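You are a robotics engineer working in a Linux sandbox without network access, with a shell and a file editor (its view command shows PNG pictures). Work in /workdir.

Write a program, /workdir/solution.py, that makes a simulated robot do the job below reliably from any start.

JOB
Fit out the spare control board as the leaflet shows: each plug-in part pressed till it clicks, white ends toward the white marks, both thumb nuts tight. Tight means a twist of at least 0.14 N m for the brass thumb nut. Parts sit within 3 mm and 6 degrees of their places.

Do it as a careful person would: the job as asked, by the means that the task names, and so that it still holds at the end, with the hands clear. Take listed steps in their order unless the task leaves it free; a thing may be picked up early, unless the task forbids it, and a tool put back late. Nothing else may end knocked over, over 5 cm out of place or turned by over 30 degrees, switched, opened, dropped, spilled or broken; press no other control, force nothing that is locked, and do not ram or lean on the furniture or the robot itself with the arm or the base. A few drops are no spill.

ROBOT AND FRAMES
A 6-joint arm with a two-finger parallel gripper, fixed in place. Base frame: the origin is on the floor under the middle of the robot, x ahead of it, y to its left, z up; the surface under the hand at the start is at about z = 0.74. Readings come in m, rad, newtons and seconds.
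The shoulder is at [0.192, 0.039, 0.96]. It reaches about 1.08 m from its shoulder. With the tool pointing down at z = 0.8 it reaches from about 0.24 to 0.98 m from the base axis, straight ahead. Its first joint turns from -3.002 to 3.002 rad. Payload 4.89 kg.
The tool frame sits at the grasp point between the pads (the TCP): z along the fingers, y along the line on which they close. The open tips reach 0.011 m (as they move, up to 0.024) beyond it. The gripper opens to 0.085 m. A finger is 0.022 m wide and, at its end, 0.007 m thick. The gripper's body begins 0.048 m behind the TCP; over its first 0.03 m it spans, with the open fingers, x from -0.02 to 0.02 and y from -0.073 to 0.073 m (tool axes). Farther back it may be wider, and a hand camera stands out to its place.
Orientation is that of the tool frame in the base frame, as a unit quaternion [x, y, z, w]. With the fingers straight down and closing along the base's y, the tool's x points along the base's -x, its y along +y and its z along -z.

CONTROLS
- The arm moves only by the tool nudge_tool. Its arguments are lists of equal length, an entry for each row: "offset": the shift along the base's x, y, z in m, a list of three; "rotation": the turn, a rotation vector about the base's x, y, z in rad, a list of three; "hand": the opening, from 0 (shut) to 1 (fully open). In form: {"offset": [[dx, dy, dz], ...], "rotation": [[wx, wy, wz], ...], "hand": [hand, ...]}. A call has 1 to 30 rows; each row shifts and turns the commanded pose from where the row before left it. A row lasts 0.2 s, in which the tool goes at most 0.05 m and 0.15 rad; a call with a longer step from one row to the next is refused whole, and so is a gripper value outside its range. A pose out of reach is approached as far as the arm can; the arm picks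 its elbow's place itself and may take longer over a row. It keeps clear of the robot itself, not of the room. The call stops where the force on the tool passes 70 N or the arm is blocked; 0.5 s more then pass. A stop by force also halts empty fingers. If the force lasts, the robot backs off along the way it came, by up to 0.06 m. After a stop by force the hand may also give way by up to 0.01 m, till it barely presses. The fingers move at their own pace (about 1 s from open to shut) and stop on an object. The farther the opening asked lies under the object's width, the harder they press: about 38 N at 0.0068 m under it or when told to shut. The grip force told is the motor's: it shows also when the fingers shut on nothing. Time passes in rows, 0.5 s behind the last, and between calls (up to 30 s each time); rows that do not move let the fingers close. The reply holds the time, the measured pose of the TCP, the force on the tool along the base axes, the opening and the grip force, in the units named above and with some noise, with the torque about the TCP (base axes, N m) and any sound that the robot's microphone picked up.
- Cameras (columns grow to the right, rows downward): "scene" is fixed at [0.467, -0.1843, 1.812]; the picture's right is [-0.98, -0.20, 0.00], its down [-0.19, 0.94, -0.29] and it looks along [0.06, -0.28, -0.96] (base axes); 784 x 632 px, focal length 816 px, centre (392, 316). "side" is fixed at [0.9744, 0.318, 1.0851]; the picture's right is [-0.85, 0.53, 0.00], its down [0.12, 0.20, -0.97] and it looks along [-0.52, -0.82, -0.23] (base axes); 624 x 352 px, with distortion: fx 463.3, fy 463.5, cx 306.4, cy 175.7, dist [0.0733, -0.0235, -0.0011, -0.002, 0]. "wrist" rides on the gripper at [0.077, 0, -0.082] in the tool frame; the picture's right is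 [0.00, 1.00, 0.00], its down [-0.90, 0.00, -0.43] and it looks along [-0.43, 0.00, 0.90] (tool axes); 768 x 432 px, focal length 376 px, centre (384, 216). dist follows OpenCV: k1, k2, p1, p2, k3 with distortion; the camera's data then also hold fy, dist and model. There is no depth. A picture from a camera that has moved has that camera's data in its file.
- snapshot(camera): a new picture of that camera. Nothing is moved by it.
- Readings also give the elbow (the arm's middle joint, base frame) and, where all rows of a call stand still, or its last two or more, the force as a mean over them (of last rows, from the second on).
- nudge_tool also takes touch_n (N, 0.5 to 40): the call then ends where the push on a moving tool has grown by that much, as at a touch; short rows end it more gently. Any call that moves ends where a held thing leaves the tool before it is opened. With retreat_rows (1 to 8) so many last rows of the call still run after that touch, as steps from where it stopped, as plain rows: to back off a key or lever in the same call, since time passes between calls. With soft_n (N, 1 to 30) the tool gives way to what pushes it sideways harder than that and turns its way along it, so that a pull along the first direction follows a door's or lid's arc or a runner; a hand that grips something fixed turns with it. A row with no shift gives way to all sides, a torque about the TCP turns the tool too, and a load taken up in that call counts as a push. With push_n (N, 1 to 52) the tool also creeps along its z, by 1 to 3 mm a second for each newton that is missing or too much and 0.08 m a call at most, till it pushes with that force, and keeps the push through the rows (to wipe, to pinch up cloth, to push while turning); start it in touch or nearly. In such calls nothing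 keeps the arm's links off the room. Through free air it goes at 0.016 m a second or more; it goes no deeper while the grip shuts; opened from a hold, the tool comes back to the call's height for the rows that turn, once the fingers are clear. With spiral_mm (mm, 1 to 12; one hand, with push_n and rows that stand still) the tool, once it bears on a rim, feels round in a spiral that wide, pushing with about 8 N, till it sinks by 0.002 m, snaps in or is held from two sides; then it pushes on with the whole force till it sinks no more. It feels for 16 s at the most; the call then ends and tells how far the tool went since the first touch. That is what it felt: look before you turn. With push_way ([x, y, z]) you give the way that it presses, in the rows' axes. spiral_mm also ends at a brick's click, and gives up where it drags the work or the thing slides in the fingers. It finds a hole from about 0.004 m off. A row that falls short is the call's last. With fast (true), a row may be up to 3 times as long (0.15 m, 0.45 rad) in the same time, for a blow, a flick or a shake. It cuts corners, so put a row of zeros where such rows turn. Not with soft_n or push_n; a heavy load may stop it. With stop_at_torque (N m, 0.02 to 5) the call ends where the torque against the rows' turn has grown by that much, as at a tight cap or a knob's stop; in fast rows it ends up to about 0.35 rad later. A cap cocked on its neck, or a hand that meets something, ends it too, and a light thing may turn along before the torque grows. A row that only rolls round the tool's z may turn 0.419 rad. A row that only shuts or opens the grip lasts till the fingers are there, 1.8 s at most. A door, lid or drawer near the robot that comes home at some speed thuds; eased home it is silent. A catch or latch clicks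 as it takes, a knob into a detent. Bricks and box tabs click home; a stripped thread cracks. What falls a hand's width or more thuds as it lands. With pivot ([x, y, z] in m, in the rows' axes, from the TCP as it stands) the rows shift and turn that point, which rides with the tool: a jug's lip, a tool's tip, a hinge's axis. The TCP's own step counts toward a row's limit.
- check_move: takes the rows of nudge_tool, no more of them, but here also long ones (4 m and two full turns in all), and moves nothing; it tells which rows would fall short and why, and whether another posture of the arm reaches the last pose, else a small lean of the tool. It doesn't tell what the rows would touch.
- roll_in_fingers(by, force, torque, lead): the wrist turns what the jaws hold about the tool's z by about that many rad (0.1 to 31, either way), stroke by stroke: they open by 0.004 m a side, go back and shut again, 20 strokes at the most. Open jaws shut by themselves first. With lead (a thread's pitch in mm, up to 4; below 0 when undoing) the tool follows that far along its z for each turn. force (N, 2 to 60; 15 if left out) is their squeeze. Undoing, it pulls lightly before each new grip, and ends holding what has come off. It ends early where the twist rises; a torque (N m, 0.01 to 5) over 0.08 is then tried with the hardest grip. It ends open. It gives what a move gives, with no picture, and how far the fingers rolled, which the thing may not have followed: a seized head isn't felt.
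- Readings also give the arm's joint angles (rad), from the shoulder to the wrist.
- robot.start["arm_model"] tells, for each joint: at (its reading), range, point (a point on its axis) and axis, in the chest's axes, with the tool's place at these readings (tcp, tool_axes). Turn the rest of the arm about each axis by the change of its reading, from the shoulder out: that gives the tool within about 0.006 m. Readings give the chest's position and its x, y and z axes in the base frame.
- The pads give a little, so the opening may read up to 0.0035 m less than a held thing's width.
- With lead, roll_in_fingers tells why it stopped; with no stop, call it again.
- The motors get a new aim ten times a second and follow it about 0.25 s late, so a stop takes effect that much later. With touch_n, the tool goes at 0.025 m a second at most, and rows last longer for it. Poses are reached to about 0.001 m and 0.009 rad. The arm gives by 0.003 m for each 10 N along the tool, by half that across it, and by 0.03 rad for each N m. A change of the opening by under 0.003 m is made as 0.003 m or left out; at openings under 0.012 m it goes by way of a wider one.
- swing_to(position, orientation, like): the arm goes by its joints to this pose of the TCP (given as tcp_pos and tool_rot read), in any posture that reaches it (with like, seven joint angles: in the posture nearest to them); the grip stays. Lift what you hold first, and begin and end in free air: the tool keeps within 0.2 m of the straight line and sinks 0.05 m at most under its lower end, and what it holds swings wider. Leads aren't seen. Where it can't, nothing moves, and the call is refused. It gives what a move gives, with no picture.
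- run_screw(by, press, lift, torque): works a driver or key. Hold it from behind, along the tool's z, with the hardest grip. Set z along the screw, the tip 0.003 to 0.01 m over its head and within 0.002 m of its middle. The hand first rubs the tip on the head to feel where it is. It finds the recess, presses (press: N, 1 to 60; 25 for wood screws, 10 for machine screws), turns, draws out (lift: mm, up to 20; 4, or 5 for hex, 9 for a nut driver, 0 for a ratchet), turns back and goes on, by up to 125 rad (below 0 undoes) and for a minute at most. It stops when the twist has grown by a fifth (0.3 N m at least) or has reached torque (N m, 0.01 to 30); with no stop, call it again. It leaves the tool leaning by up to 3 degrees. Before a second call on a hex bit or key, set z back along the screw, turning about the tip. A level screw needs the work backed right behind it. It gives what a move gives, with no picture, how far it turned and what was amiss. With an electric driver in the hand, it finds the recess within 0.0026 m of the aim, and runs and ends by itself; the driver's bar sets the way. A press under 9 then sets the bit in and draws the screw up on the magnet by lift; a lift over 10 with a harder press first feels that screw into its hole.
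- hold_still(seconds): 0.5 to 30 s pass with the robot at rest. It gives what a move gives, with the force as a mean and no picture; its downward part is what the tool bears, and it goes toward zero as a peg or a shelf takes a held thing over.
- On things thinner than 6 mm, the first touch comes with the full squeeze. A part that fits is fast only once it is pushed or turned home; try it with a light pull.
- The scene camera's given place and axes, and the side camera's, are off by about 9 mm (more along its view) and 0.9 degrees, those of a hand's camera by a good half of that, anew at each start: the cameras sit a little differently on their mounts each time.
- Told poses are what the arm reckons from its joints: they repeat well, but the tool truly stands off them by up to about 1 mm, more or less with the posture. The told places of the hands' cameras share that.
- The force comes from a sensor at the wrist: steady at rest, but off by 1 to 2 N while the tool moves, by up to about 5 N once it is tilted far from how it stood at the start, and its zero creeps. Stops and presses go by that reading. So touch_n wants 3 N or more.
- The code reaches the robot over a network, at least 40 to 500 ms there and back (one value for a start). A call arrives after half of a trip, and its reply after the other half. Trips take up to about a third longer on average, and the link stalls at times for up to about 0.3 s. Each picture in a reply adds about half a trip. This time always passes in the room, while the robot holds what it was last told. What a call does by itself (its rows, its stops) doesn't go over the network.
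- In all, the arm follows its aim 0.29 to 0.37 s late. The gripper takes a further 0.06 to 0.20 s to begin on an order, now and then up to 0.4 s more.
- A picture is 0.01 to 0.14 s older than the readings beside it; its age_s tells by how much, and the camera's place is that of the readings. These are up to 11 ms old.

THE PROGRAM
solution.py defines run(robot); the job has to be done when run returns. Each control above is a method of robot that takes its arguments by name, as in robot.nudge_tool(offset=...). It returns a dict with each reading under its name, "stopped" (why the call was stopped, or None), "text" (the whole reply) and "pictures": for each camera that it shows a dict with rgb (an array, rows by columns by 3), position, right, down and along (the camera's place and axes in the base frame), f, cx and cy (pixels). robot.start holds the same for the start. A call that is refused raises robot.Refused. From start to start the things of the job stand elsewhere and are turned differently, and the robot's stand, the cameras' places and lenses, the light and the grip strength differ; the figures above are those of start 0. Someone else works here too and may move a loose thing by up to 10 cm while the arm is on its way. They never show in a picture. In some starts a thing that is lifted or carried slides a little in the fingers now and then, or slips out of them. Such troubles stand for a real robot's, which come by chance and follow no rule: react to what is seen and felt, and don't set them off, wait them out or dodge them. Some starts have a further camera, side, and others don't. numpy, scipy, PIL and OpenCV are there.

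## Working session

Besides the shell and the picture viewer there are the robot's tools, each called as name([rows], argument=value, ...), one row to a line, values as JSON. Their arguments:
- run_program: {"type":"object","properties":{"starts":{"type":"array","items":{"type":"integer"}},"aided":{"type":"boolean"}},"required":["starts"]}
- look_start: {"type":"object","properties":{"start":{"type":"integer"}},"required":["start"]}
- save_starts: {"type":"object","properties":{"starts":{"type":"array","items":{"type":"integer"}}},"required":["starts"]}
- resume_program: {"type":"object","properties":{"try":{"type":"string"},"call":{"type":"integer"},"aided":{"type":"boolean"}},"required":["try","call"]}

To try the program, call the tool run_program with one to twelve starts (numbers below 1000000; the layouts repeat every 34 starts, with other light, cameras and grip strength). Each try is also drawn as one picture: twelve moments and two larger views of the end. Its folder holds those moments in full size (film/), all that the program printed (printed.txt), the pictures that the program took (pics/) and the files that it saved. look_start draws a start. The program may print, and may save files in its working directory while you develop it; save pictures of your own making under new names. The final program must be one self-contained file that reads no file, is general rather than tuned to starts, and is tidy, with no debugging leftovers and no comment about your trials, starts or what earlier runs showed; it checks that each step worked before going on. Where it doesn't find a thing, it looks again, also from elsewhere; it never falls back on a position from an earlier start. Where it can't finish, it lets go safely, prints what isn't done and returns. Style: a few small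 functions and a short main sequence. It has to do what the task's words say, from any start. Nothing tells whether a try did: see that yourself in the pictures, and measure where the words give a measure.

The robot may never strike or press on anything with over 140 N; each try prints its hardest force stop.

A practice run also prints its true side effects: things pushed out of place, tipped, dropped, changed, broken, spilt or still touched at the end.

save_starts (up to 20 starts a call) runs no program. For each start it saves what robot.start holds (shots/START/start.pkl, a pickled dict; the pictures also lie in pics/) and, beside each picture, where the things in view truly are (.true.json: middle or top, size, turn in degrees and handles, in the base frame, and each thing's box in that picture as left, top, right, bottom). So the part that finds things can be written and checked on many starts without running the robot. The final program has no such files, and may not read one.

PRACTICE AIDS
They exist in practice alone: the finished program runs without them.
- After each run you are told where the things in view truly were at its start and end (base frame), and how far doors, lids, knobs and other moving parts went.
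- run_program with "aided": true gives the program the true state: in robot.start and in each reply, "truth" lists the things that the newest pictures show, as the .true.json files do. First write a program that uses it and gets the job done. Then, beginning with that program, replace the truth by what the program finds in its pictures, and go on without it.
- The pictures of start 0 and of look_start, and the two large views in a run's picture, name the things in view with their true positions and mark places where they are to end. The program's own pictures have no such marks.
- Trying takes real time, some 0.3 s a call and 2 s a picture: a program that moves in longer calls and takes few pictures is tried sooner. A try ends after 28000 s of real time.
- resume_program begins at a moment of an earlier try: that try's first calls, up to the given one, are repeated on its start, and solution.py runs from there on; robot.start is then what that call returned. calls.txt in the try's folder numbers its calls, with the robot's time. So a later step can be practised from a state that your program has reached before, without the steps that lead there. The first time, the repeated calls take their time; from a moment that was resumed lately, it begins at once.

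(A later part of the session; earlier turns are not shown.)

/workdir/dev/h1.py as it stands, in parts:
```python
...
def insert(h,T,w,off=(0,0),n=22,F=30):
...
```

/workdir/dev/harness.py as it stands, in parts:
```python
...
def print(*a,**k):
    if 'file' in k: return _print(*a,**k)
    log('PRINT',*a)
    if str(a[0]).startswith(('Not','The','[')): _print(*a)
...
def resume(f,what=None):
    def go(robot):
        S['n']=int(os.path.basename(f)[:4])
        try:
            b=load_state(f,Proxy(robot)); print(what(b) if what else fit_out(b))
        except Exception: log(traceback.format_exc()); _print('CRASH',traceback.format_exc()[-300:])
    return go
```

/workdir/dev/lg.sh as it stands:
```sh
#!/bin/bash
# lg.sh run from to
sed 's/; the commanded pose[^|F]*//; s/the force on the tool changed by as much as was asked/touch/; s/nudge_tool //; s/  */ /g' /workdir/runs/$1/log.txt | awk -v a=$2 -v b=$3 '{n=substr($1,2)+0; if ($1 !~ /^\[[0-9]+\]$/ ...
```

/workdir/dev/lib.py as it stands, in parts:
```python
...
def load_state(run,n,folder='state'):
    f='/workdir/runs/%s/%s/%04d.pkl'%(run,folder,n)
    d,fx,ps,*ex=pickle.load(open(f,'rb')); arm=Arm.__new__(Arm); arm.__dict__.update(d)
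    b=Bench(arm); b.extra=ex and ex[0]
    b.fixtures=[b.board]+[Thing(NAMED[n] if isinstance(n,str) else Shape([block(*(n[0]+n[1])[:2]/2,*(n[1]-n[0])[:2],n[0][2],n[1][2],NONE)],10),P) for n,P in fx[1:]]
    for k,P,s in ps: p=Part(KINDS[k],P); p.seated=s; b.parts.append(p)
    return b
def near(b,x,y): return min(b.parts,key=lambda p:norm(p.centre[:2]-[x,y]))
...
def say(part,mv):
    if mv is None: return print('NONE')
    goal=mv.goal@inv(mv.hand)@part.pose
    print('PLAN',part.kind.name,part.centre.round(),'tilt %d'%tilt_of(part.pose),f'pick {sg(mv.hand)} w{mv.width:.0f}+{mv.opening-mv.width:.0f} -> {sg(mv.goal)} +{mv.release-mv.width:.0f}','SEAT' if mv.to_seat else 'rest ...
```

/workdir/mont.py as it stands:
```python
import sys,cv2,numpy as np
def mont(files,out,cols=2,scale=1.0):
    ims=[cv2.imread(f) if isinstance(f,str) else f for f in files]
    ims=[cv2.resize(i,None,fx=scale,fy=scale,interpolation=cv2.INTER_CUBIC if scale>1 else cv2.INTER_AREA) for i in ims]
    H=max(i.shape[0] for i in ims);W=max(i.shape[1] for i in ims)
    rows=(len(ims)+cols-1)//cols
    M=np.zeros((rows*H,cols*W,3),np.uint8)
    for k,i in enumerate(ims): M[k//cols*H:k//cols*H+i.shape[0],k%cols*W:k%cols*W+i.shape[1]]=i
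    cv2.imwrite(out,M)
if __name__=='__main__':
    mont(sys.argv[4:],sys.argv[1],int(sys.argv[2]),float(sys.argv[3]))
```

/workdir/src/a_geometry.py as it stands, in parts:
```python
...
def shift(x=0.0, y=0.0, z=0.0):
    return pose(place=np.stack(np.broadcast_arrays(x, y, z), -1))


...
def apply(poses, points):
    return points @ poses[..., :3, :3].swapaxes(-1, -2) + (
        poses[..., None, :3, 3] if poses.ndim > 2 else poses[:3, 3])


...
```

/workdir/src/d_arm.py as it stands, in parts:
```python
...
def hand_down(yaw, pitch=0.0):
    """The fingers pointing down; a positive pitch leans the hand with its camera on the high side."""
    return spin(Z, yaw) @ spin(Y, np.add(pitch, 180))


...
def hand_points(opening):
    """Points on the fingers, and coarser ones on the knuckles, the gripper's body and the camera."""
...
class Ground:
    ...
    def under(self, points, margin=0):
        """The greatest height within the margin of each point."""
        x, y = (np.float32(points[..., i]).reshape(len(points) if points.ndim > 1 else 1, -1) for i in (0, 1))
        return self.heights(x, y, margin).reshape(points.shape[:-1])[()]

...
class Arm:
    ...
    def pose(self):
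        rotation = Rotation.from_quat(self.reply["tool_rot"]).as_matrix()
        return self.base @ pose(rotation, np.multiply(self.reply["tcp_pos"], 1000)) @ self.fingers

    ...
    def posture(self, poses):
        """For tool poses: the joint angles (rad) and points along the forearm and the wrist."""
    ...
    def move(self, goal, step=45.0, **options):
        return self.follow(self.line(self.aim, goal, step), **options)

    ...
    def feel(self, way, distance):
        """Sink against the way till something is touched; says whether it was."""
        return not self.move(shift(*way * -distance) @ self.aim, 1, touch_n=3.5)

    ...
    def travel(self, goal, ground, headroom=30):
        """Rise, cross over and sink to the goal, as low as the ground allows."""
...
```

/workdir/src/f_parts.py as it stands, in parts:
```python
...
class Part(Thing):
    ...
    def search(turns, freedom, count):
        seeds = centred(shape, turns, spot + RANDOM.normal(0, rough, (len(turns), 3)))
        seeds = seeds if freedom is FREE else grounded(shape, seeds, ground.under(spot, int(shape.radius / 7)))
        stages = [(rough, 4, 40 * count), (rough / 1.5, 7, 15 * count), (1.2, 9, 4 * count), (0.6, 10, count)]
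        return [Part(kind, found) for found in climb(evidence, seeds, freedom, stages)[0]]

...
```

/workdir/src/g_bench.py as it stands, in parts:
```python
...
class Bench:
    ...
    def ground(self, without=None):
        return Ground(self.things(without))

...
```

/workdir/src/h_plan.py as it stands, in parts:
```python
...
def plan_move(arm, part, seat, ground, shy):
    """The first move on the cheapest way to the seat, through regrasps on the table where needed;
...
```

```bash
cd /workdir && (for i in $(seq 1 150); do echo $(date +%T) $(free -m | awk '/Mem/{print $3,$7}') $(ps -eo rss,comm | awk '/python/{printf "%d ",$1/1000}'); sleep 10; done > /tmp/mem.txt 2>&1 &) ; cat > dev/sum.py <<'E'
import sys,glob,re,collections
for d in sorted(glob.glob('/workdir/runs/%s_start*'%sys.argv[1]),key=lambda d:int(d.split('start')[-1])):
    L=open(d+'/log.txt').read().split('\n')
    print(d.split('/')[-1],[l for l in L if 'END' in l],'plans',sum('PLAN' in l for l in L),'surveys',sum(' survey ' in l for l in L),'shoves',sum('SHOVE' in l for l in L))
    print('    ','; '.join(l.replace('PRINT ','') for l in L if 'PRINT' in l)[:900])
    for l in L:
        m=re.search(r'fit (.*) at .* tilt (\d+) merit (\S+) .*TRUE (.{6}) d\[(.*)\] tilt (\d+)',l)
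        if m and float(m[3])>1.4 and (max(abs(float(x)) for x in m[5].split())>2.5 or abs(int(m[2])-int(m[6]))>8): print('     MISFIT',re.sub(' +',' ',l))
        if re.search('crack|Traceback|Error|blocked|passe[sd] 70|out of reach',l): print('     !!',l[:200])
E
```

```text
(no output)
```

run_program(starts=[2,3,4,5,6,7], aided=true)

```text
start 2: the program ran to its end; ended at 1847 s after 727 calls; force stops 0; side effects: none; picture: runs/018_start2/film.png
truly, at the start (base frame, m): vented hood middle [0.602, 0.065, 0.767], turned 3.0 degrees; stepper driver middle [0.768, 0.632, 0.748], turned 150.0 degrees; stepper driver middle [0.75, 0.577, 0.748], turned 24.0 degrees; stepper driver middle [0.71, 0.373, 0.75], turned 31.0 degrees; stepper driver middle [0.354, 0.462, 0.748], turned 171.0 degrees; processor module middle [0.557, 0.739, 0.748], turned -179.0 degrees; orange relay middle [0.365, 0.355, 0.748], turned -171.0 degrees; orange relay middle [0.734, 0.515, 0.748], turned -115.0 degrees; red fuse middle [0.546, 0.215, 0.742], turned 3.0 degrees; blue fuse middle [0.413, 0.495, 0.742], turned -125.0 degrees; yellow fuse middle [0.747, 0.35, 0.742], turned 153.0 degrees; brass thumb nut middle [0.74, 0.296, 0.747], turned -38.0 degrees; brass thumb nut middle [0.598, 0.408, 0.759], turned -48.0 degrees; fuse and hood holder middle [0.601, 0.094, 0.756], turned -87.0 degrees
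truly, at the end (base frame, m): vented hood middle [0.65, 0.39, 0.789], turned 90.0 degrees; stepper driver middle [0.649, 0.333, 0.768], turned -90.0 degrees; stepper driver middle [0.648, 0.371, 0.768], turned -90.0 degrees; stepper driver middle [0.649, 0.409, 0.768], turned -90.0 degrees; stepper driver middle [0.649, 0.446, 0.768], turned -89.0 degrees; processor module middle [0.573, 0.47, 0.763], turned -90.0 degrees; orange relay middle [0.573, 0.371, 0.769], turned 90.0 degrees; orange relay middle [0.573, 0.413, 0.77], turned 90.0 degrees; red fuse middle [0.573, 0.334, 0.764], turned -90.0 degrees; blue fuse middle [0.573, 0.307, 0.764], turned -90.0 degrees; yellow fuse middle [0.573, 0.28, 0.764], turned -89.0 degrees; brass thumb nut middle [0.649, 0.485, 0.803], turned -172.0 degrees; brass thumb nut middle [0.649, 0.295, 0.803], turned -12.0 degrees; fuse and hood holder middle [0.601, 0.094, 0.756], turned -87.0 degrees; control board leaflet middle [0.876, 0.39, 0.873], turned -90.0 degrees; module holder middle [0.602, 0.63, 0.747], turned -90.0 degrees
The board is fitted out.

start 3: the program ran to its end; ended at 2612 s after 951 calls; force stops 0; side effects: none; picture: runs/018_start3/film.png
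truly, at the start (base frame, m): vented hood middle [0.687, 0.04, 0.767], turned 24.0 degrees; stepper driver middle [0.66, 0.48, 0.757], turned 70.0 degrees; stepper driver middle [0.511, 0.361, 0.748], turned -5.0 degrees; stepper driver middle [0.424, 0.599, 0.748], turned 40.0 degrees; stepper driver middle [0.761, 0.353, 0.748], turned -112.0 degrees; processor module middle [0.808, 0.707, 0.748], turned -32.0 degrees; orange relay middle [0.767, 0.484, 0.748], turned 102.0 degrees; orange relay middle [0.435, 0.451, 0.748], turned 122.0 degrees; red fuse middle [0.482, 0.315, 0.742], turned -6.0 degrees; blue fuse middle [0.534, 0.29, 0.742], turned 6.0 degrees; yellow fuse middle [0.61, 0.202, 0.748], turned -90.0 degrees; brass thumb nut middle [0.518, 0.231, 0.747], turned 2.0 degrees; brass thumb nut middle [0.592, 0.329, 0.759], turned -112.0 degrees; bar towel middle [0.793, -0.162, 0.76], its own corners [[0.753, -0.045, 0.741], [0.835, -0.121, 0.741], [0.787, -0.251, 0.741], [0.676, -0.198, 0.743]], 27% lying open; fuse and hood holder middle [0.675, 0.067, 0.756], turned -66.0 degrees
truly, at the end (base frame, m): vented hood middle [0.699, 0.34, 0.789], turned 90.0 degrees; stepper driver middle [0.699, 0.321, 0.768], turned -90.0 degrees; stepper driver middle [0.699, 0.397, 0.768], turned -90.0 degrees; stepper driver middle [0.699, 0.283, 0.768], turned -90.0 degrees; stepper driver middle [0.699, 0.359, 0.768], turned -90.0 degrees; processor module middle [0.623, 0.42, 0.763], turned -90.0 degrees; orange relay middle [0.623, 0.362, 0.77], turned 90.0 degrees; orange relay middle [0.623, 0.323, 0.769], turned 90.0 degrees; red fuse middle [0.623, 0.284, 0.764], turned -90.0 degrees; blue fuse middle [0.623, 0.257, 0.764], turned -90.0 degrees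; yellow fuse middle [0.623, 0.23, 0.764], turned 90.0 degrees; brass thumb nut middle [0.699, 0.435, 0.803], turned 83.0 degrees; brass thumb nut middle [0.699, 0.245, 0.803], turned -83.0 degrees; control board leaflet middle [0.897, 0.425, 0.873], turned -89.0 degrees; fuse and hood holder middle [0.675, 0.067, 0.756], turned -66.0 degrees; module holder middle [0.652, 0.58, 0.747], turned -90.0 degrees
truly, parts that move: light switch rocker turns from -7 (shut) to 7 (open) degrees: 7 at the start, 7 to 7 on the way, 7 at the end; door lever turns from 0 (shut) to 40 (open) degrees: -0 at the start, -0 to -0 on the way, -0 at the end
The board is fitted out.

start 4: the program ran to its end; ended at 1861 s after 709 calls; force stops 0; side effects: none; picture: runs/018_start4/film.png
truly, at the start (base frame, m): vented hood middle [0.564, 0.017, 0.767], turned -3.0 degrees; stepper driver middle [0.43, 0.39, 0.748], turned -67.0 degrees; stepper driver middle [0.615, 0.516, 0.751], turned 84.0 degrees; stepper driver middle [0.483, 0.462, 0.748], turned 152.0 degrees; stepper driver middle [0.79, 0.508, 0.748], turned -1.0 degrees; processor module middle [0.407, 0.593, 0.748], turned -93.0 degrees; orange relay middle [0.601, 0.697, 0.748], turned 75.0 degrees; orange relay middle [0.364, 0.399, 0.748], turned -132.0 degrees; red fuse middle [0.505, 0.256, 0.742], turned -169.0 degrees; blue fuse middle [0.56, 0.164, 0.742], turned 171.0 degrees; yellow fuse middle [0.514, 0.17, 0.742], turned -29.0 degrees; brass thumb nut middle [0.452, 0.307, 0.747], turned -75.0 degrees; brass thumb nut middle [0.443, 0.158, 0.747], turned -61.0 degrees; fuse and hood holder middle [0.566, 0.046, 0.756], turned -93.0 degrees; bar towel middle [0.743, -0.162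, 0.76], its own corners [[0.703, -0.045, 0.741], [0.785, -0.121, 0.741], [0.737, -0.251, 0.741], [0.626, -0.198, 0.743]], 27% lying open; control board leaflet middle [0.863, 0.256, 0.873], turned -95.0 degrees
truly, at the end (base frame, m): vented hood middle [0.649, 0.34, 0.789], turned 90.0 degrees; stepper driver middle [0.649, 0.397, 0.768], turned -90.0 degrees; stepper driver middle [0.649, 0.36, 0.768], turned -90.0 degrees; stepper driver middle [0.649, 0.321, 0.768], turned -90.0 degrees; stepper driver middle [0.649, 0.283, 0.768], turned -90.0 degrees; processor module middle [0.573, 0.42, 0.763], turned -89.0 degrees; orange relay middle [0.573, 0.322, 0.769], turned 90.0 degrees; orange relay middle [0.572, 0.362, 0.769], turned 90.0 degrees; red fuse middle [0.573, 0.284, 0.764], turned -89.0 degrees; blue fuse middle [0.573, 0.257, 0.764], turned -90.0 degrees; yellow fuse middle [0.573, 0.23, 0.764], turned -90.0 degrees; brass thumb nut middle [0.649, 0.435, 0.803], turned 113.0 degrees; brass thumb nut middle [0.649, 0.245, 0.803], turned 120.0 degrees; control board leaflet middle [0.863, 0.256, 0.873], turned -95.0 degrees; fuse and hood holder middle [0.566, 0.046, 0.756], turned -93.0 degrees; module holder middle [0.602, 0.58, 0.747], turned -90.0 degrees
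truly, parts that move: light switch rocker turns from -7 (shut) to 7 (open) degrees: 7 at the start, 7 to 7 on the way, 7 at the end
The board is fitted out.

start 5: the program ran to its end; ended at 2087 s after 802 calls; force stops 0; side effects: none; picture: runs/018_start5/film.png
truly, at the start (base frame, m): vented hood middle [0.686, 0.054, 0.767], turned -6.0 degrees; stepper driver middle [0.905, 0.55, 0.748], turned 91.0 degrees; stepper driver middle [0.612, 0.508, 0.748], turned -170.0 degrees; stepper driver middle [0.536, 0.416, 0.748], turned 34.0 degrees; stepper driver middle [0.768, 0.677, 0.748], turned 100.0 degrees; processor module middle [0.62, 0.379, 0.748], turned 93.0 degrees; orange relay middle [0.71, 0.686, 0.748], turned -156.0 degrees; orange relay middle [0.556, 0.629, 0.748], turned -99.0 degrees; red fuse middle [0.901, 0.385, 0.742], turned -25.0 degrees; blue fuse middle [0.854, 0.404, 0.742], turned -167.0 degrees; yellow fuse middle [0.873, 0.21, 0.742], turned -122.0 degrees; brass thumb nut middle [0.896, 0.123, 0.747], turned -79.0 degrees; brass thumb nut middle [0.627, 0.324, 0.747], turned -113.0 degrees
truly, at the end (base frame, m): vented hood middle [0.799, 0.34, 0.789], turned 90.0 degrees; stepper driver middle [0.799, 0.283, 0.768], turned -90.0 degrees; stepper driver middle [0.799, 0.397, 0.768], turned -90.0 degrees; stepper driver middle [0.799, 0.359, 0.768], turned -90.0 degrees; stepper driver middle [0.799, 0.321, 0.768], turned -90.0 degrees; processor module middle [0.723, 0.42, 0.763], turned -90.0 degrees; orange relay middle [0.723, 0.362, 0.769], turned 90.0 degrees; orange relay middle [0.723, 0.322, 0.769], turned 90.0 degrees; red fuse middle [0.723, 0.284, 0.764], turned -90.0 degrees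; blue fuse middle [0.723, 0.257, 0.764], turned -90.0 degrees; yellow fuse middle [0.723, 0.23, 0.764], turned -90.0 degrees; brass thumb nut middle [0.799, 0.245, 0.803], turned 19.0 degrees; brass thumb nut middle [0.799, 0.435, 0.803], turned -102.0 degrees; fuse and hood holder middle [0.689, 0.082, 0.756], turned -96.0 degrees; control board leaflet middle [1.034, 0.381, 0.873], turned -90.0 degrees; module holder middle [0.752, 0.58, 0.747], turned -90.0 degrees
truly, parts that move: light switch rocker turns from -7 (shut) to 7 (open) degrees: 7 at the start, 7 to 7 on the way, 7 at the end
The board is fitted out.

start 6: the program ran to its end; ended at 2317 s after 788 calls; force stops 0; side effects: none; picture: runs/018_start6/film.png
truly, at the start (base frame, m): vented hood middle [0.787, -0.119, 0.767], turned 5.0 degrees; stepper driver middle [0.612, 0.298, 0.748], turned 50.0 degrees; stepper driver middle [0.543, 0.415, 0.748], turned -111.0 degrees; stepper driver middle [0.855, 0.234, 0.752], turned -1.0 degrees; stepper driver middle [0.634, 0.152, 0.748], turned 29.0 degrees; processor module middle [0.728, 0.573, 0.748], turned -55.0 degrees; orange relay middle [0.58, 0.249, 0.748], turned -28.0 degrees; orange relay middle [0.563, 0.315, 0.748], turned 86.0 degrees; red fuse middle [0.496, 0.132, 0.742], turned -67.0 degrees; blue fuse middle [0.831, 0.018, 0.742], turned 80.0 degrees; yellow fuse middle [0.941, -0.012, 0.742], turned 34.0 degrees; brass thumb nut middle [0.705, 0.192, 0.759], turned -36.0 degrees; brass thumb nut middle [0.59, -0.081, 0.747], turned -60.0 degrees
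truly, at the end (base frame, m): vented hood middle [0.799, 0.19, 0.789], turned -90.0 degrees; stepper driver middle [0.799, 0.171, 0.768], turned -90.0 degrees; stepper driver middle [0.799, 0.133, 0.768], turned -91.0 degrees; stepper driver middle [0.799, 0.209, 0.768], turned -90.0 degrees; stepper driver middle [0.799, 0.247, 0.768], turned -90.0 degrees; processor module middle [0.723, 0.27, 0.763], turned -90.0 degrees; orange relay middle [0.723, 0.212, 0.769], turned -90.0 degrees; orange relay middle [0.723, 0.172, 0.769], turned 90.0 degrees; red fuse middle [0.723, 0.134, 0.764], turned -90.0 degrees; blue fuse middle [0.723, 0.107, 0.764], turned -90.0 degrees; yellow fuse middle [0.723, 0.08, 0.764], turned -90.0 degrees; brass thumb nut middle [0.799, 0.285, 0.803], turned 12.0 degrees; brass thumb nut middle [0.799, 0.095, 0.803], turned 78.0 degrees; fuse and hood holder middle [0.785, -0.09, 0.756], turned -85.0 degrees; control board leaflet middle [0.999, 0.25, 0.873], turned -93.0 degrees; module holder middle [0.752, 0.43, 0.747], turned -90.0 degrees
truly, parts that move: light switch rocker turns from -7 (shut) to 7 (open) degrees: 7 at the start, 7 to 7 on the way, 7 at the end
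The board is fitted out.

start 7: the program ran to its end; ended at 2052 s after 761 calls; force stops 0; side effects: none; picture: runs/018_start7/film.png
truly, at the start (base frame, m): vented hood middle [0.581, 0.038, 0.767], turned -6.0 degrees; stepper driver middle [0.876, 0.565, 0.748], turned 179.0 degrees; stepper driver middle [0.623, 0.639, 0.748], turned 107.0 degrees; stepper driver middle [0.443, 0.51, 0.748], turned -121.0 degrees; stepper driver middle [0.52, 0.36, 0.748], turned -15.0 degrees; processor module middle [0.482, 0.614, 0.748], turned -64.0 degrees; orange relay middle [0.702, 0.436, 0.752], turned 92.0 degrees; orange relay middle [0.464, 0.256, 0.748], turned 88.0 degrees; red fuse middle [0.778, 0.2, 0.742], turned -148.0 degrees; blue fuse middle [0.751, 0.036, 0.742], turned -36.0 degrees; yellow fuse middle [0.783, 0.325, 0.742], turned -171.0 degrees; brass thumb nut middle [0.754, 0.28, 0.747], turned -43.0 degrees; brass thumb nut middle [0.46, 0.176, 0.747], turned -104.0 degrees; fuse and hood holder middle [0.583, 0.067, 0.756], turned -96.0 degrees
truly, at the end (base frame, m): vented hood middle [0.7, 0.29, 0.789], turned 90.0 degrees; stepper driver middle [0.699, 0.233, 0.768], turned -90.0 degrees; stepper driver middle [0.699, 0.271, 0.768], turned -90.0 degrees; stepper driver middle [0.699, 0.348, 0.768], turned -90.0 degrees; stepper driver middle [0.699, 0.309, 0.768], turned -90.0 degrees; processor module middle [0.623, 0.37, 0.763], turned -90.0 degrees; orange relay middle [0.623, 0.312, 0.769], turned 90.0 degrees; orange relay middle [0.623, 0.272, 0.769], turned -90.0 degrees; red fuse middle [0.623, 0.234, 0.764], turned -89.0 degrees; blue fuse middle [0.623, 0.207, 0.764], turned -89.0 degrees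; yellow fuse middle [0.623, 0.18, 0.764], turned -89.0 degrees; brass thumb nut middle [0.699, 0.385, 0.803], turned -114.0 degrees; brass thumb nut middle [0.699, 0.195, 0.803], turned 45.0 degrees; fuse and hood holder middle [0.583, 0.067, 0.756], turned -96.0 degrees; control board leaflet middle [0.918, 0.31, 0.873], turned -90.0 degrees; module holder middle [0.652, 0.53, 0.747], turned -90.0 degrees
truly, parts that move: light switch rocker turns from -7 (shut) to 7 (open) degrees: 7 at the start, 7 to 7 on the way, 7 at the end; door lever turns from 0 (shut) to 40 (open) degrees: -0 at the start, -0 to -0 on the way, -0 at the end
The board is fitted out.
```

```bash
cd /workdir && python3 dev/sum.py 018; sort -k3 -n /tmp/mem.txt | head -3
```

```text
018_start2 ['[727] END cpu 123 real 918 rss 582'] plans 29 surveys 1 shoves 1
     [519] red fuse: the fingers met something; [532] red fuse: the fingers met something; [545] red fuse: the fingers met something; [727] The board is fitted out.
018_start3 ['[951] END cpu 150 real 1251 rss 613'] plans 33 surveys 3 shoves 1
     [344] stepper driver: it did not come up; [742] hood: it caught on a stud; [770] hood: it caught on a stud; [845] thumb nut: it was lost on the way; [886] thumb nut: it was lost on the way; [909] thumb nut: it caught on a stud; [951] The board is fitted out.
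018_start4 ['[709] END cpu 119 real 918 rss 590'] plans 24 surveys 2 shoves 0
     [454] relay: it has slid in the fingers; [709] The board is fitted out.
018_start5 ['[802] END cpu 132 real 1053 rss 552'] plans 32 surveys 1 shoves 1
     [586] blue fuse: it did not click; [729] thumb nut: it caught on a stud; [759] thumb nut: it caught on a stud; [802] The board is fitted out.
018_start6 ['[788] END cpu 128 real 1109 rss 593'] plans 27 surveys 4 shoves 0
     [388] stepper driver: it was lost on the way; [501] relay: it was lost on the way; [788] The board is fitted out.
018_start7 ['[761] END cpu 133 real 993 rss 587'] plans 31 surveys 1 shoves 4
     [720] thumb nut: it caught on a stud; [761] The board is fitted out.
19:29:38 2272 1711 19 16 364 16 315 16 452 16 431 16 356 16 351
19:28:58 2222 1762 19 16 364 16 325 16 402 16 374 16 355 16 351
19:25:47 2165 1819 19 16 283 16 403 16 405 16 306 15 389 16 345
```

```bash
cd /workdir && dev/lg.sh 018_start2 510 572 | head -32; echo; dev/lg.sh 018_start3 725 800 | head -50
```

```text
[514] fit red fuse at [ 70.2 -199.3 2.2] tilt 87 merit 3.80 off 6 TRUE red fu d[ 1. -0.6 -0.2] tilt 87
[514] PLAN red fuse [ 70. -199. 2.] tilt 87 pick +67 w19+12 -> -20 +12 SEAT [ 56. -34.] tip [8.5 0. 9.2]
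[516] track 0.6 shift [ 0.4 -0.5 0.2] TRUE red fu d[ 0.6 -0.2 -0.4] tilt 87
[519] stopped in row 2: touch F [-2.9 -1.1 -1.4] w 31.2
[519] close_in False miss [-0.6 0. 2.3] 0.3 deg
[519] PRINT red fuse: the fingers met something
[527] fit red fuse at [ 70.3 -199.3 2.2] tilt 87 merit 3.95 off 6 TRUE red fu d[ 0.8 -0.7 -0.2] tilt 87
[527] PLAN red fuse [ 70. -199. 2.] tilt 87 pick +67 w19+12 -> -20 +12 SEAT [ 56. -34.] tip [8.5 0. 9.2]
[529] track 0.8 shift [-0. -0.6 0.5] TRUE red fu d[ 0.8 -0.1 -0.7] tilt 87
[532] stopped in row 2: touch F [-2.6 -1.5 -2.7] w 31.2
[532] close_in False miss [-0.6 0.8 2.3] 0.1 deg
[532] PRINT red fuse: the fingers met something
[540] fit red fuse at [ 70.4 -199.2 2.2] tilt 87 merit 3.84 off 5 TRUE red fu d[ 0.7 -0.8 -0.2] tilt 87
[540] PLAN red fuse [ 70. -199. 2.] tilt 87 pick +67 w19+12 -> -20 +12 SEAT [ 56. -34.] tip [8.5 0. 9.2]
[542] track 0.6 shift [ 0. -0.5 0.3] TRUE red fu d[ 0.7 -0.3 -0.5] tilt 87
[545] stopped in row 2: touch F [-2.7 -1.2 -1.6] w 31.2
[545] close_in False miss [-0.2 -0.6 1.3] 0.5 deg
[545] PRINT red fuse: the fingers met something
[554] fit red fuse at [ 70.3 -199.5 2.2] tilt 87 merit 3.97 off 6 TRUE red fu d[ 0.8 -0.5 -0.2] tilt 87
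[554] PLAN red fuse [ 70. -199. 2.] tilt 87 pick +67 w19+12 -> -20 +12 SEAT [ 56. -34.] tip [ 8.5 -0. 9.2]
[554] SHOVE red fuse [ 70.3 -199.5 2.2] ('+0', array([-42., 0.]), 0)
[560] close_in True miss [ 0.1 -0.7 -0.1] 0.4 deg
[569] fit red fuse at [ 34.7 -204.4 2.2] tilt 86 merit 3.49 off 6 TRUE red fu d[ 0.4 0.4 -0.3] tilt 87
[569] PLAN red fuse [ 35. -204. 2.] tilt 86 pick +57 w19+12 -> -29 +8 SEAT [ 56. -34.] tip [-7.8 0. 7.8]
[571] track 0.4 shift [ 0.3 -0.2 0.1] TRUE red fu d[ 0.1 0.6 -0.4] tilt 87

[728] track 0.3 shift [0.1 0.3 0.1] TRUE yellow d[-0.1 0.7 -0.1] tilt 1
[728] PLAN hood [299. 33. 28.] tilt 0 pick +0 w44+12 -> +0 +12 SEAT [-0. 42.] tip [ 0. -0. -0.5]
[730] track 0.4 shift [ 0.4 0.1 -0. ] TRUE vented d[-0.1 -0.3 -0.7] tilt 0
[734] close_in True miss [0.3 0.5 0.3] 0.3 deg
[735] grip w 43.9 F [1. 0.2 0. ]
[738] track 0.5 shift [ 0.5 -0. 0.2] TRUE vented d[0.2 0.4 0.2] tilt 0
[738] seat shift [ 0.6 0. -0.8]
[741] close_in True miss [-0.1 0.3 0.6] 0.5 deg
[742] stopped in row 4: touch F [1.5 1. 0.1] w 43.9
[742] PRINT hood: it caught on a stud
[746] close_in True miss [-0.2 0.2 0.5] 0.1 deg
[747] stopped in row 2: touch F [1. 0.8 0.8] w 43.9
[756] fit hood at [-130. -239.1 6.5] tilt 0 merit 3.95 off 14 TRUE vented d[-0.5 0.5 -0.7] tilt 0
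[756] PLAN hood [-130. -239. 7.] tilt 0 pick +0 w44+12 -> +0 +12 SEAT [ 0. 42.] tip [-0. 0. 2.5]
[758] track 0.8 shift [-0.2 0.7 0.1] TRUE vented d[-0.3 -0.2 -0.8] tilt 0
[762] close_in True miss [-0.2 -0.1 0.1] 0.4 deg
[763] grip w 43.9 F [ 1. 0.2 -0.3]
[766] track 0.6 shift [ 0.5 -0. 0.3] TRUE vented d[ 0.3 0.2 -0.8] tilt 0
[766] seat shift [ 1.6 -0.2 -0.8]
[769] close_in True miss [0. 0.3 1. ] 0.3 deg
[770] stopped in row 4: touch F [1.1 0.1 1. ] w 43.9
[770] PRINT hood: it caught on a stud
[774] close_in True miss [ 0.5 0.2 -0.1] 0.4 deg
[775] stopped in row 9: touch F [0.5 0. 1. ] w 43.9
[785] fit hood at [-129.2 -240.9 6.7] tilt 0 merit 4.07 off 12 TRUE vented d[-0.2 0.2 -0.8] tilt 0
[785] PLAN hood [-129. -241. 7.] tilt 0 pick +0 w44+12 -> +0 +12 SEAT [-0. 42.] tip [ 0. -0. 1.]
[787] track 0.7 shift [ 0. -0.7 0. ] TRUE vented d[-0.3 0.9 -0.8] tilt 0
[791] close_in True miss [ 0.1 -0.7 0.1] 0.3 deg
[792] grip w 43.9 F [ 0.9 0.4 -0.1]
[795] track 0.5 shift [ 0.5 -0. -0.2] TRUE vented d[ 0.8 -0.9 0.2] tilt 0
[795] seat shift [-1. 0.4 -0.3]
[798] close_in True miss [ 0.8 0.2 -0.3] 0.2 deg
[799] stopped in row 16: touch F [ 1.2 -0.2 0.9] w 43.9
[799] lay_on_posts at [0.5 0.5 0.6]
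```

```bash
cd /workdir && dev/lg.sh 018_start5 570 590; dev/lg.sh 018_start5 714 790 | grep -v "close_in True.*xx" | head -60; dev/lg.sh 018_start7 0 800 | grep -A3 -B1 SHOVE
```

```text
[571] track 0.5 shift [-0.1 0.5 -0.1] TRUE blue f d[ 0.1 -0.8 -0. ] tilt 87
[574] close_in True miss [-0. -0.1 0.2] 0.2 deg
[575] stopped in row 7: touch F [2.6 3.1 1. ] w 31.2
[577] grip w 19.2 F [2.5 3.1 0.3]
[580] track 0.1 shift [ 0.1 0. -0.1] TRUE blue f d[-0.7 0.1 0.2] tilt 1
[580] seat shift [ 0.4 0.2 -0.7]
[583] close_in True miss [-0.5 0.3 -0.1] 0.2 deg
[584] the tool went since the first touch: [-0.0032, -0.0046, -0.0034] F [ 3. -5.5 9.2] w 19.2
[585] the tool went since the first touch: [0.0064, -0.0033, -0.0024]|stopped in row 3: it sank and bears again, or is held from two sides F [0.6 0.7 2.3] w 19.2
[586] the tool went since the first touch: [-0.0011, -0.0004, 0.0003]|stopped in row 3: it sank and bears again, or is held from two sides F [ 1.8 -0.2 1.4] w 19.2
[586] PRINT blue fuse: it did not click
[590] close_in True miss [ 0.7 -0.5 1.2] 0.2 deg
[716] track 0.5 shift [ 0.1 0.4 -0.2] TRUE brass d[-0.5 -1.2 0.5] tilt 0
[720] close_in True miss [-0.2 0.2 -0.3] 0.1 deg
[721] grip w 21.6 F [0.3 0. 0.8]
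[725] track 0.9 shift [0.8 0. 0.4] TRUE brass d[0.6 0.5 0.3] tilt 0
[725] seat shift [-0. 0.6 -0.6]
[728] close_in True miss [-0.2 -0.3 0.1] 0.4 deg
[729] stopped in row 7: touch F [0. 0.7 0.7] w 21.6
[729] PRINT thumb nut: it caught on a stud
[733] close_in True miss [ 0.5 -0.1 0.1] 0.4 deg
[734] stopped in row 8: touch F [0.5 0.6 1. ] w 21.6
[743] fit thumb nut at [ 40.7 -199.8 6.8] tilt 0 merit 5.32 off 0 TRUE brass d[ 0.1 -0.7 0.2] tilt 0
[743] PLAN thumb nut [ 41. -200. 7.] tilt 0 pick +0 w22+12 -> +0 +12 SEAT [95. 42.] tip [-0. 0. 3.]
[746] track 0.5 shift [ 0.2 0.4 -0.2] TRUE brass d[-0.1 -1.1 0.4] tilt 0
[750] close_in True miss [0.1 0.4 0.6] 0.2 deg
[751] grip w 22.0 F [0.4 0.4 0.5]
[755] track 0.6 shift [0.5 0. 0.2] TRUE brass d[ 0.3 -0.1 0.7] tilt 0
[755] seat shift [ 0. 0.5 -0.7]
[758] close_in True miss [ 0. -0.6 -0.6] 0.5 deg
[759] stopped in row 7: touch F [0. 1.7 0.6] w 22.0
[759] PRINT thumb nut: it caught on a stud
[764] close_in True miss [-0.2 -0.2 -0.2] 0.2 deg
[765] stopped in row 8: touch F [0.4 0.6 0.7] w 22.0
[774] fit thumb nut at [ 40. -200.1 6.8] tilt 0 merit 5.38 off 0 TRUE brass d[-0.2 -0.5 0.2] tilt 0
[774] PLAN thumb nut [ 40. -200. 7.] tilt 0 pick +0 w22+12 -> +0 +12 SEAT [95. 42.] tip [ 0. -0. 3.]
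[777] track 0.6 shift [ 0.5 -0.1 -0.2] TRUE brass d[-0.8 -0.4 0.5] tilt 0
[781] close_in True miss [-0. -0.1 0.2] 0.6 deg
[782] grip w 22.0 F [0.3 0.5 1.1]
[785] track 0.2 shift [ 0.1 -0. 0.1] TRUE brass d[-0.3 0.3 0.4] tilt 1
[785] seat shift [-0. 0.4 -0.7]
[788] close_in True miss [-0. -0.4 -0.5] 0.4 deg
[789] stopped in row 7: touch F [ 0.1 0.7 -0.2] w 22.0
[789] lay_on_posts at [-0.2 -0.5 7.3]
[790] roll_in_fingers fingers rolled: 16.581|strokes: 6 F [0.4 0.3 0. ] w 34.0
[281] PLAN stepper driver [-273.7 220.8 8.4] NONE
[281] SHOVE stepper driver [-273.7 220.8 8.4] ('+45', array([-17., 17.]), 0)
[287] close_in True miss [0. 0.2 0.3] 0.4 deg
[296] fit stepper driver at [-281.4 230.7 8.4] tilt 96 merit 2.95 off 6 TRUE steppe d[-0.6 -0.4 0.1] tilt 90
[296] PLAN stepper driver [-281.4 230.7 8.4] NONE
[296] SHOVE stepper driver [-281.4 230.7 8.4] ('+45', array([ 0., -42.]), 0)
[301] close_in True miss [ 0.3 -0.2 0.5] 0.1 deg
[310] fit stepper driver at [-296.2 195.5 8.4] tilt 95 merit 3.70 off 5 TRUE steppe d[-1. 0.9 0. ] tilt 96
[310] PLAN stepper driver [-296.2 195.5 8.4] NONE
[310] SHOVE stepper driver [-296.2 195.5 8.4] ('+29', array([-20.8, 12. ]), 0)
[315] close_in True miss [0.3 0.5 0.1] 0.5 deg
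[324] fit stepper driver at [-313.1 203.9 8.4] tilt 96 merit 3.81 off 4 TRUE steppe d[-0. 0.5 0. ] tilt 96
[324] PLAN stepper driver [-313.1 203.9 8.4] NONE
[324] SHOVE stepper driver [-313.1 203.9 8.4] ('+30', array([ 35.4, -35.4]), 60)
[330] close_in True miss [ 0.5 0.2 -0.4] 0.1 deg
[340] fit stepper driver at [-280.1 170.4 8.4] tilt 96 merit 3.94 off 4 TRUE steppe d[-0.2 0.9 -0. ] tilt 96
[340] PLAN stepper driver [-280. 170. 8.] tilt 96 pick +46 w23+12 -> +45 +12 rest96 [ -87. -240.] tip [ 0.8 -0. 6.1]
```

```bash
cd /workdir && python3 - <<'E'
import glob,re,numpy as np,collections
np.set_printoptions(precision=2,suppress=True)
R=collections.defaultdict(list)
for f in glob.glob('runs/018_*/log.txt'):
    for l in open(f):
        v=lambda k:np.array(re.search(k+r' \[(.*?)\]',l)[1].split(),float)
        if 'PLAN' in l: kind=l.split()[2]; kind='fuse' if 'fuse' in l else kind
        if 'seat shift' in l: s=v('shift')
        if re.search('track \S+ shift',l): t=v('shift')
        if 'press_home at' in l or 'lay_on_posts at' in l: R[kind].append([v('at'),v('at')+s,v('at')+s-t])
for k,a in R.items():
    a=np.array(a); print(k,len(a),'with',a[:,0].mean(0),np.sqrt((a[:,0]**2).mean(0)),'| no seat',a[:,1].mean(0),np.sqrt((a[:,1]**2).mean(0)),'| neither',a[:,2].mean(0),np.sqrt((a[:,2]**2).mean(0)))
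E
cd dev; cat > t17.py <<'E'
from lib import *
b=load_state('018_start2',514); arm=b.arm; p=near(b,70,-199); g=b.ground(p)
mv=plan_move(arm,p,p.kind.seats[0],g,0); say(p,mv); H=mv.hand; print(H, arm.posture(H), arm.base[:3,3])
f,bd=hand_points(31)
for pts in (f,bd):
    w=apply(H,pts); gap=w[:,2]-g.under(w); i=gap.argmin(); print(gap[i],pts[i],w[i])
for q in b.parts: print(q.kind.name,q.centre)
E
python3 t17.py
```

```text
stepper 24 with [-0.53 -0.9   0.38] [1.44 1.18 0.53] | no seat [-0.5  -0.8  -0.14] [1.4  1.31 0.43] | neither [-0.57 -0.8  -0.16] [1.55 1.31 0.48]
processor 6 with [ 1.28 -0.2   0.47] [1.32 0.5  1.1 ] | no seat [0.78 0.05 0.07] [0.89 0.56 1.05] | neither [0.33 0.05 0.3 ] [0.61 0.56 1.17]
relay 12 with [-0.23 -0.55  0.67] [1.79 1.04 0.89] | no seat [-0.04 -0.43  0.46] [1.57 1.16 0.56] | neither [-0.2  -0.43  0.29] [2.   1.16 0.6 ]
fuse 18 with [ 0.96  0.05 -2.08] [1.92 0.51 2.5 ] | no seat [ 0.87  0.33 -2.57] [1.75 0.72 2.94] | neither [ 0.89  0.33 -2.53] [1.63 0.72 2.92]
hood 6 with [-0.02  0.05  0.62] [0.27 0.31 0.92] | no seat [-0.1   0.35  0.15] [0.44 0.54 0.5 ] | neither [-0.37  0.35  0.2 ] [0.6  0.54 0.43]
thumb 12 with [-0.19 -0.28  5.9 ] [0.44 0.51 5.97] | no seat [-0.54 -0.15  5.32] [0.68 0.7  5.38] | neither [-0.43 -0.15  5.32] [0.74 0.7  5.38]
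PLAN red fuse [  70. -199.    2.] tilt 87 pick +67 w19+12 -> -20 +12 SEAT [ 56. -34.] tip [8.46 0.   9.17]
[[  -0.2    -0.85   -0.48   81.56]
 [  -0.33    0.52   -0.79 -180.58]
 [   0.92    0.     -0.39   20.05]
 [   0.      0.      0.      1.  ]] (array([0.1 , 0.78, 1.74, 1.44, 0.98, 0.29]), array([[197.48,  10.1 , 113.98],
       [202.21, -36.32, 202.37],
       [335.44, -22.19, 202.66]])) [ 393.2  -607.24 -738.97]
0.7387917368618631 [-11.   -23.    23.62] [  92.12 -207.48    0.74]
7.950840289385988 [-20.   -46.5  -16.38] [ 133.16 -185.19    7.95]
hood [325.35  -3.77  28.05]
processor [-80.  -34.3  23. ]
thumb nut [ 93.52 133.25   6.75]
blue fuse [-104.08 -194.05    2.17]
yellow fuse [ 39.59 140.11   2.17]
thumb nut [-229.75 -238.81    6.77]
stepper driver [-57.   41.9  27.8]
stepper driver [-19.   41.9  27.8]
stepper driver [19.  41.9 27.8]
stepper driver [57.  41.9 27.8]
relay [-22. -34.  29.]
relay [ 18. -34.  29.]
red fuse [  70.16 -199.34    2.16]<stdin>:9: SyntaxWarning: invalid escape sequence '\S'
```

```bash
cd /workdir && cat > solution.py <<'E'
import numpy as np
def run(robot):
    r=robot.start; print(r['tcp_pos'],r['wrist_force'],r['torque'])
    for i in range(3):
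        r=robot.nudge_tool(offset=[[0,0,-.0015]],rotation=[[0,0,0]],hand=[31.2/85]); print(r['tcp_pos'],r['wrist_force'],r['torque'])
    for c in ('scene','wrist','side'):
        try: robot.snapshot(camera=c)
        except robot.Refused: pass
E
```

```text
(no output)
```

resume_program(try="018_start2", call=519)

```text
start 2: the program ran to its end; ended at 1109 s after 6 calls; force stops 0; side effects: none; picture: runs/019_start2/film.png
truly, at the start (base frame, m): vented hood middle [0.602, 0.065, 0.767], turned 3.0 degrees; stepper driver middle [0.768, 0.632, 0.748], turned 150.0 degrees; stepper driver middle [0.75, 0.577, 0.748], turned 24.0 degrees; stepper driver middle [0.71, 0.373, 0.75], turned 31.0 degrees; stepper driver middle [0.354, 0.462, 0.748], turned 171.0 degrees; processor module middle [0.557, 0.739, 0.748], turned -179.0 degrees; orange relay middle [0.365, 0.355, 0.748], turned -171.0 degrees; orange relay middle [0.734, 0.515, 0.748], turned -115.0 degrees; red fuse middle [0.546, 0.215, 0.742], turned 3.0 degrees; blue fuse middle [0.413, 0.495, 0.742], turned -125.0 degrees; yellow fuse middle [0.747, 0.35, 0.742], turned 153.0 degrees; brass thumb nut middle [0.74, 0.296, 0.747], turned -38.0 degrees; brass thumb nut middle [0.598, 0.408, 0.759], turned -48.0 degrees; fuse and hood holder middle [0.601, 0.094, 0.756], turned -87.0 degrees
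truly, at the end (base frame, m): vented hood middle [0.602, 0.065, 0.767], turned 3.0 degrees; stepper driver middle [0.649, 0.333, 0.768], turned -90.0 degrees; stepper driver middle [0.648, 0.371, 0.768], turned -90.0 degrees; stepper driver middle [0.649, 0.409, 0.768], turned -90.0 degrees; stepper driver middle [0.649, 0.446, 0.768], turned -89.0 degrees; processor module middle [0.573, 0.47, 0.763], turned -90.0 degrees; orange relay middle [0.573, 0.371, 0.769], turned 90.0 degrees; orange relay middle [0.573, 0.413, 0.77], turned 90.0 degrees; red fuse middle [0.407, 0.32, 0.742], turned 149.0 degrees; blue fuse middle [0.413, 0.495, 0.742], turned -125.0 degrees; yellow fuse middle [0.747, 0.35, 0.742], turned 153.0 degrees; brass thumb nut middle [0.74, 0.296, 0.747], turned -38.0 degrees; brass thumb nut middle [0.369, 0.62, 0.747], turned -136.0 degrees; fuse and hood holder middle [0.601, 0.094, 0.756], turned -87.0 degrees; module holder middle [0.602, 0.63, 0.747], turned -90.0 degrees
[0.4262, 0.3098, 0.7658] [-2.9, -1.1, -1.4] [0.27, -0.05, -0.37]
[0.426, 0.3092, 0.765] [-3.3, -0.2, 0.3] [0.23, -0.22, -0.31]
[0.4259, 0.3094, 0.7639] [-3.1, -0.5, 3.2] [0.1, -0.47, -0.35]
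[0.4259, 0.3097, 0.7631] [-4.7, -0.3, 6.6] [-0.01, -0.78, -0.4]
```

```bash
cd /workdir && ls runs/019_start2/pics runs/019_start2/film; python3 mont.py /tmp/a.png 2 1.0 runs/019_start2/pics/*.png
```

```text
runs/019_start2/film:
00_0s.png
01_55s.png
02_82s.png
03_150s.png
04_195s.png
05_285s.png
06_360s.png
07_506s.png
08_628s.png
09_870s.png
10_1021s.png
11_1109s.png

runs/019_start2/pics:
574_scene.json
574_scene.png
575_wrist.json
575_wrist.png
576_side.json
576_side.png
```

View /tmp/a.png

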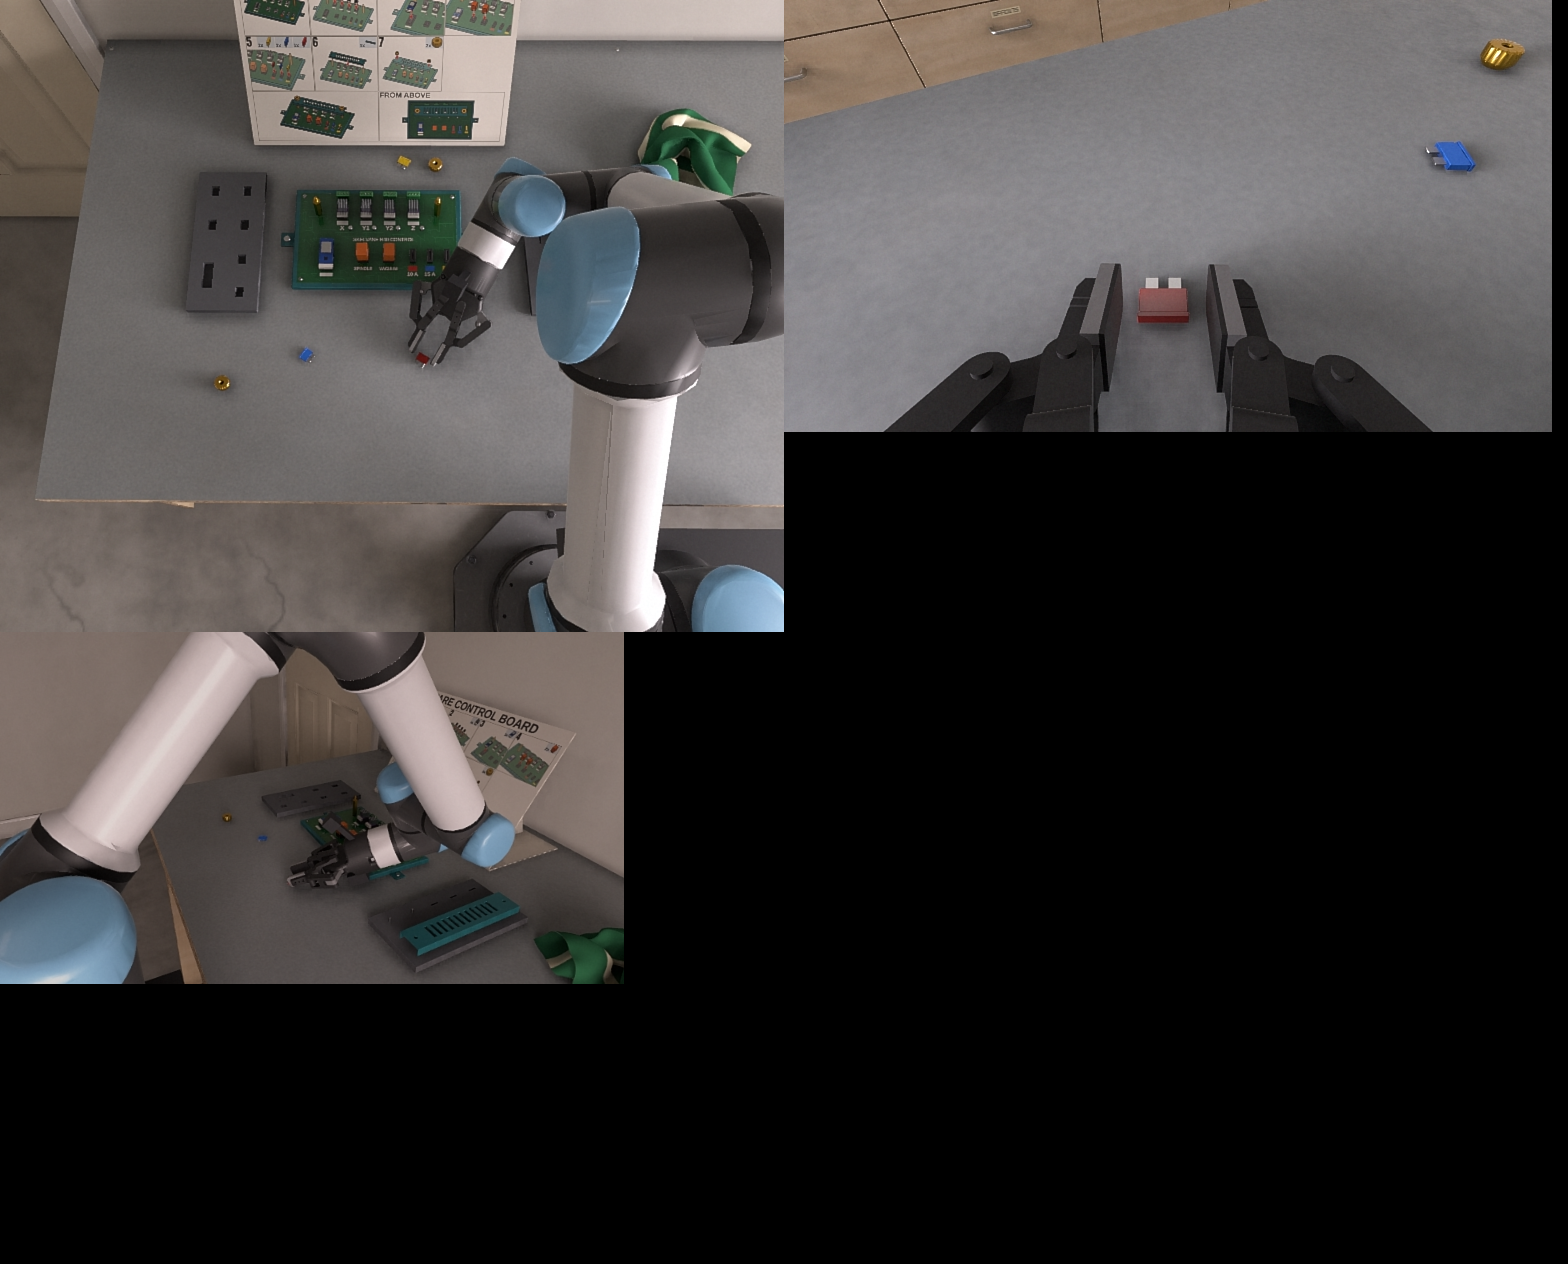

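```bash
cd /workdir && cat > solution.py <<'E'
import sys; sys.path.insert(0,'/workdir/dev')
from harness import *
import harness
def probe(b):
    arm=b.arm; g=b.ground(); arm.aim=arm.pose; arm.opening=30
    arm.move(shift(z=120)@arm.aim)
    out=[]
    for name,roll,pts in (('under',0,[(z,0) for z in (-45,-60,-70,-76,-82,-90,-100,-115,-130,-150,-170)]+[(-90,y) for y in (-20,20,35,50)]+[(-120,30),(-70,30)]),):
        for i,(z,y) in enumerate(pts):
            H=hand_down(135+180,90)
            if H[0,2]>0: H=hand_down(135,90)
            H[:3,3]=np.array([95,42,65])-H[:3,:3]@[-66,y,z]
            if i==0: arm.travel(H,g)
            else: arm.move(shift(z=H[2,3]-arm.aim[2,3])@arm.aim); arm.move(H)
            t=arm.feel(Z,48)
            out.append((z,y,t,round(arm.pose[2,3]-65,1)))
    return out
run=resume('/workdir/runs/018_start2/state/0514.pkl',probe)
E
```

```text
(no output)
```

resume_program(try="018_start2", call=519)

```text
start 2: the program ran to its end; ended at 1248 s after 52 calls; force stops 0; side effects: none; picture: runs/020_start2/film.png
truly, at the start (base frame, m): vented hood middle [0.602, 0.065, 0.767], turned 3.0 degrees; stepper driver middle [0.768, 0.632, 0.748], turned 150.0 degrees; stepper driver middle [0.75, 0.577, 0.748], turned 24.0 degrees; stepper driver middle [0.71, 0.373, 0.75], turned 31.0 degrees; stepper driver middle [0.354, 0.462, 0.748], turned 171.0 degrees; processor module middle [0.557, 0.739, 0.748], turned -179.0 degrees; orange relay middle [0.365, 0.355, 0.748], turned -171.0 degrees; orange relay middle [0.734, 0.515, 0.748], turned -115.0 degrees; red fuse middle [0.546, 0.215, 0.742], turned 3.0 degrees; blue fuse middle [0.413, 0.495, 0.742], turned -125.0 degrees; yellow fuse middle [0.747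, 0.35, 0.742], turned 153.0 degrees; brass thumb nut middle [0.74, 0.296, 0.747], turned -38.0 degrees; brass thumb nut middle [0.598, 0.408, 0.759], turned -48.0 degrees; fuse and hood holder middle [0.601, 0.094, 0.756], turned -87.0 degrees
truly, at the end (base frame, m): vented hood middle [0.704, 0.033, 0.758], turned -27.0 degrees; stepper driver middle [0.649, 0.333, 0.768], turned -90.0 degrees; stepper driver middle [0.648, 0.371, 0.768], turned -90.0 degrees; stepper driver middle [0.649, 0.409, 0.768], turned -90.0 degrees; stepper driver middle [0.649, 0.446, 0.768], turned -89.0 degrees; processor module middle [0.573, 0.47, 0.763], turned -90.0 degrees; orange relay middle [0.573, 0.371, 0.769], turned 90.0 degrees; orange relay middle [0.573, 0.413, 0.77], turned 90.0 degrees; red fuse middle [0.407, 0.32, 0.742], turned 149.0 degrees; blue fuse middle [0.413, 0.495, 0.742], turned -125.0 degrees; yellow fuse middle [0.747, 0.35, 0.742], turned 153.0 degrees; brass thumb nut middle [0.369, 0.62, 0.747], turned -136.0 degrees; control board leaflet middle [0.876, 0.39, 0.873], turned -90.0 degrees; fuse and hood holder middle [0.623, 0.116, 0.756], turned -92.0 degrees; module holder middle [0.602, 0.63, 0.747], turned -90.0 degrees
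[(-45, 0, True, np.float64(136.9)), (-60, 0, True, np.float64(136.8)), (-70, 0, True, np.float64(135.1)), (-76, 0, True, np.float64(139.5)), (-82, 0, True, np.float64(142.6)), (-90, 0, True, np.float64(128.7)), (-100, 0, True, np.float64(131.2)), (-115, 0, True, np.float64(141.1)), (-130, 0, True, np.float64(141.8)), (-150, 0, True, np.float64(144.3)), (-170, 0, True, np.float64(144.9)), (-90, -20, True, np.float64(134.0)), (-90, 20, True, np.float64(146.3)), (-90, 35, True, np.float64(147.0)), (-90, 50, True, np.float64(148.7)), (-120, 30, True, np.float64(150.2)), (-70, 30, True, np.float64(154.0))]
```

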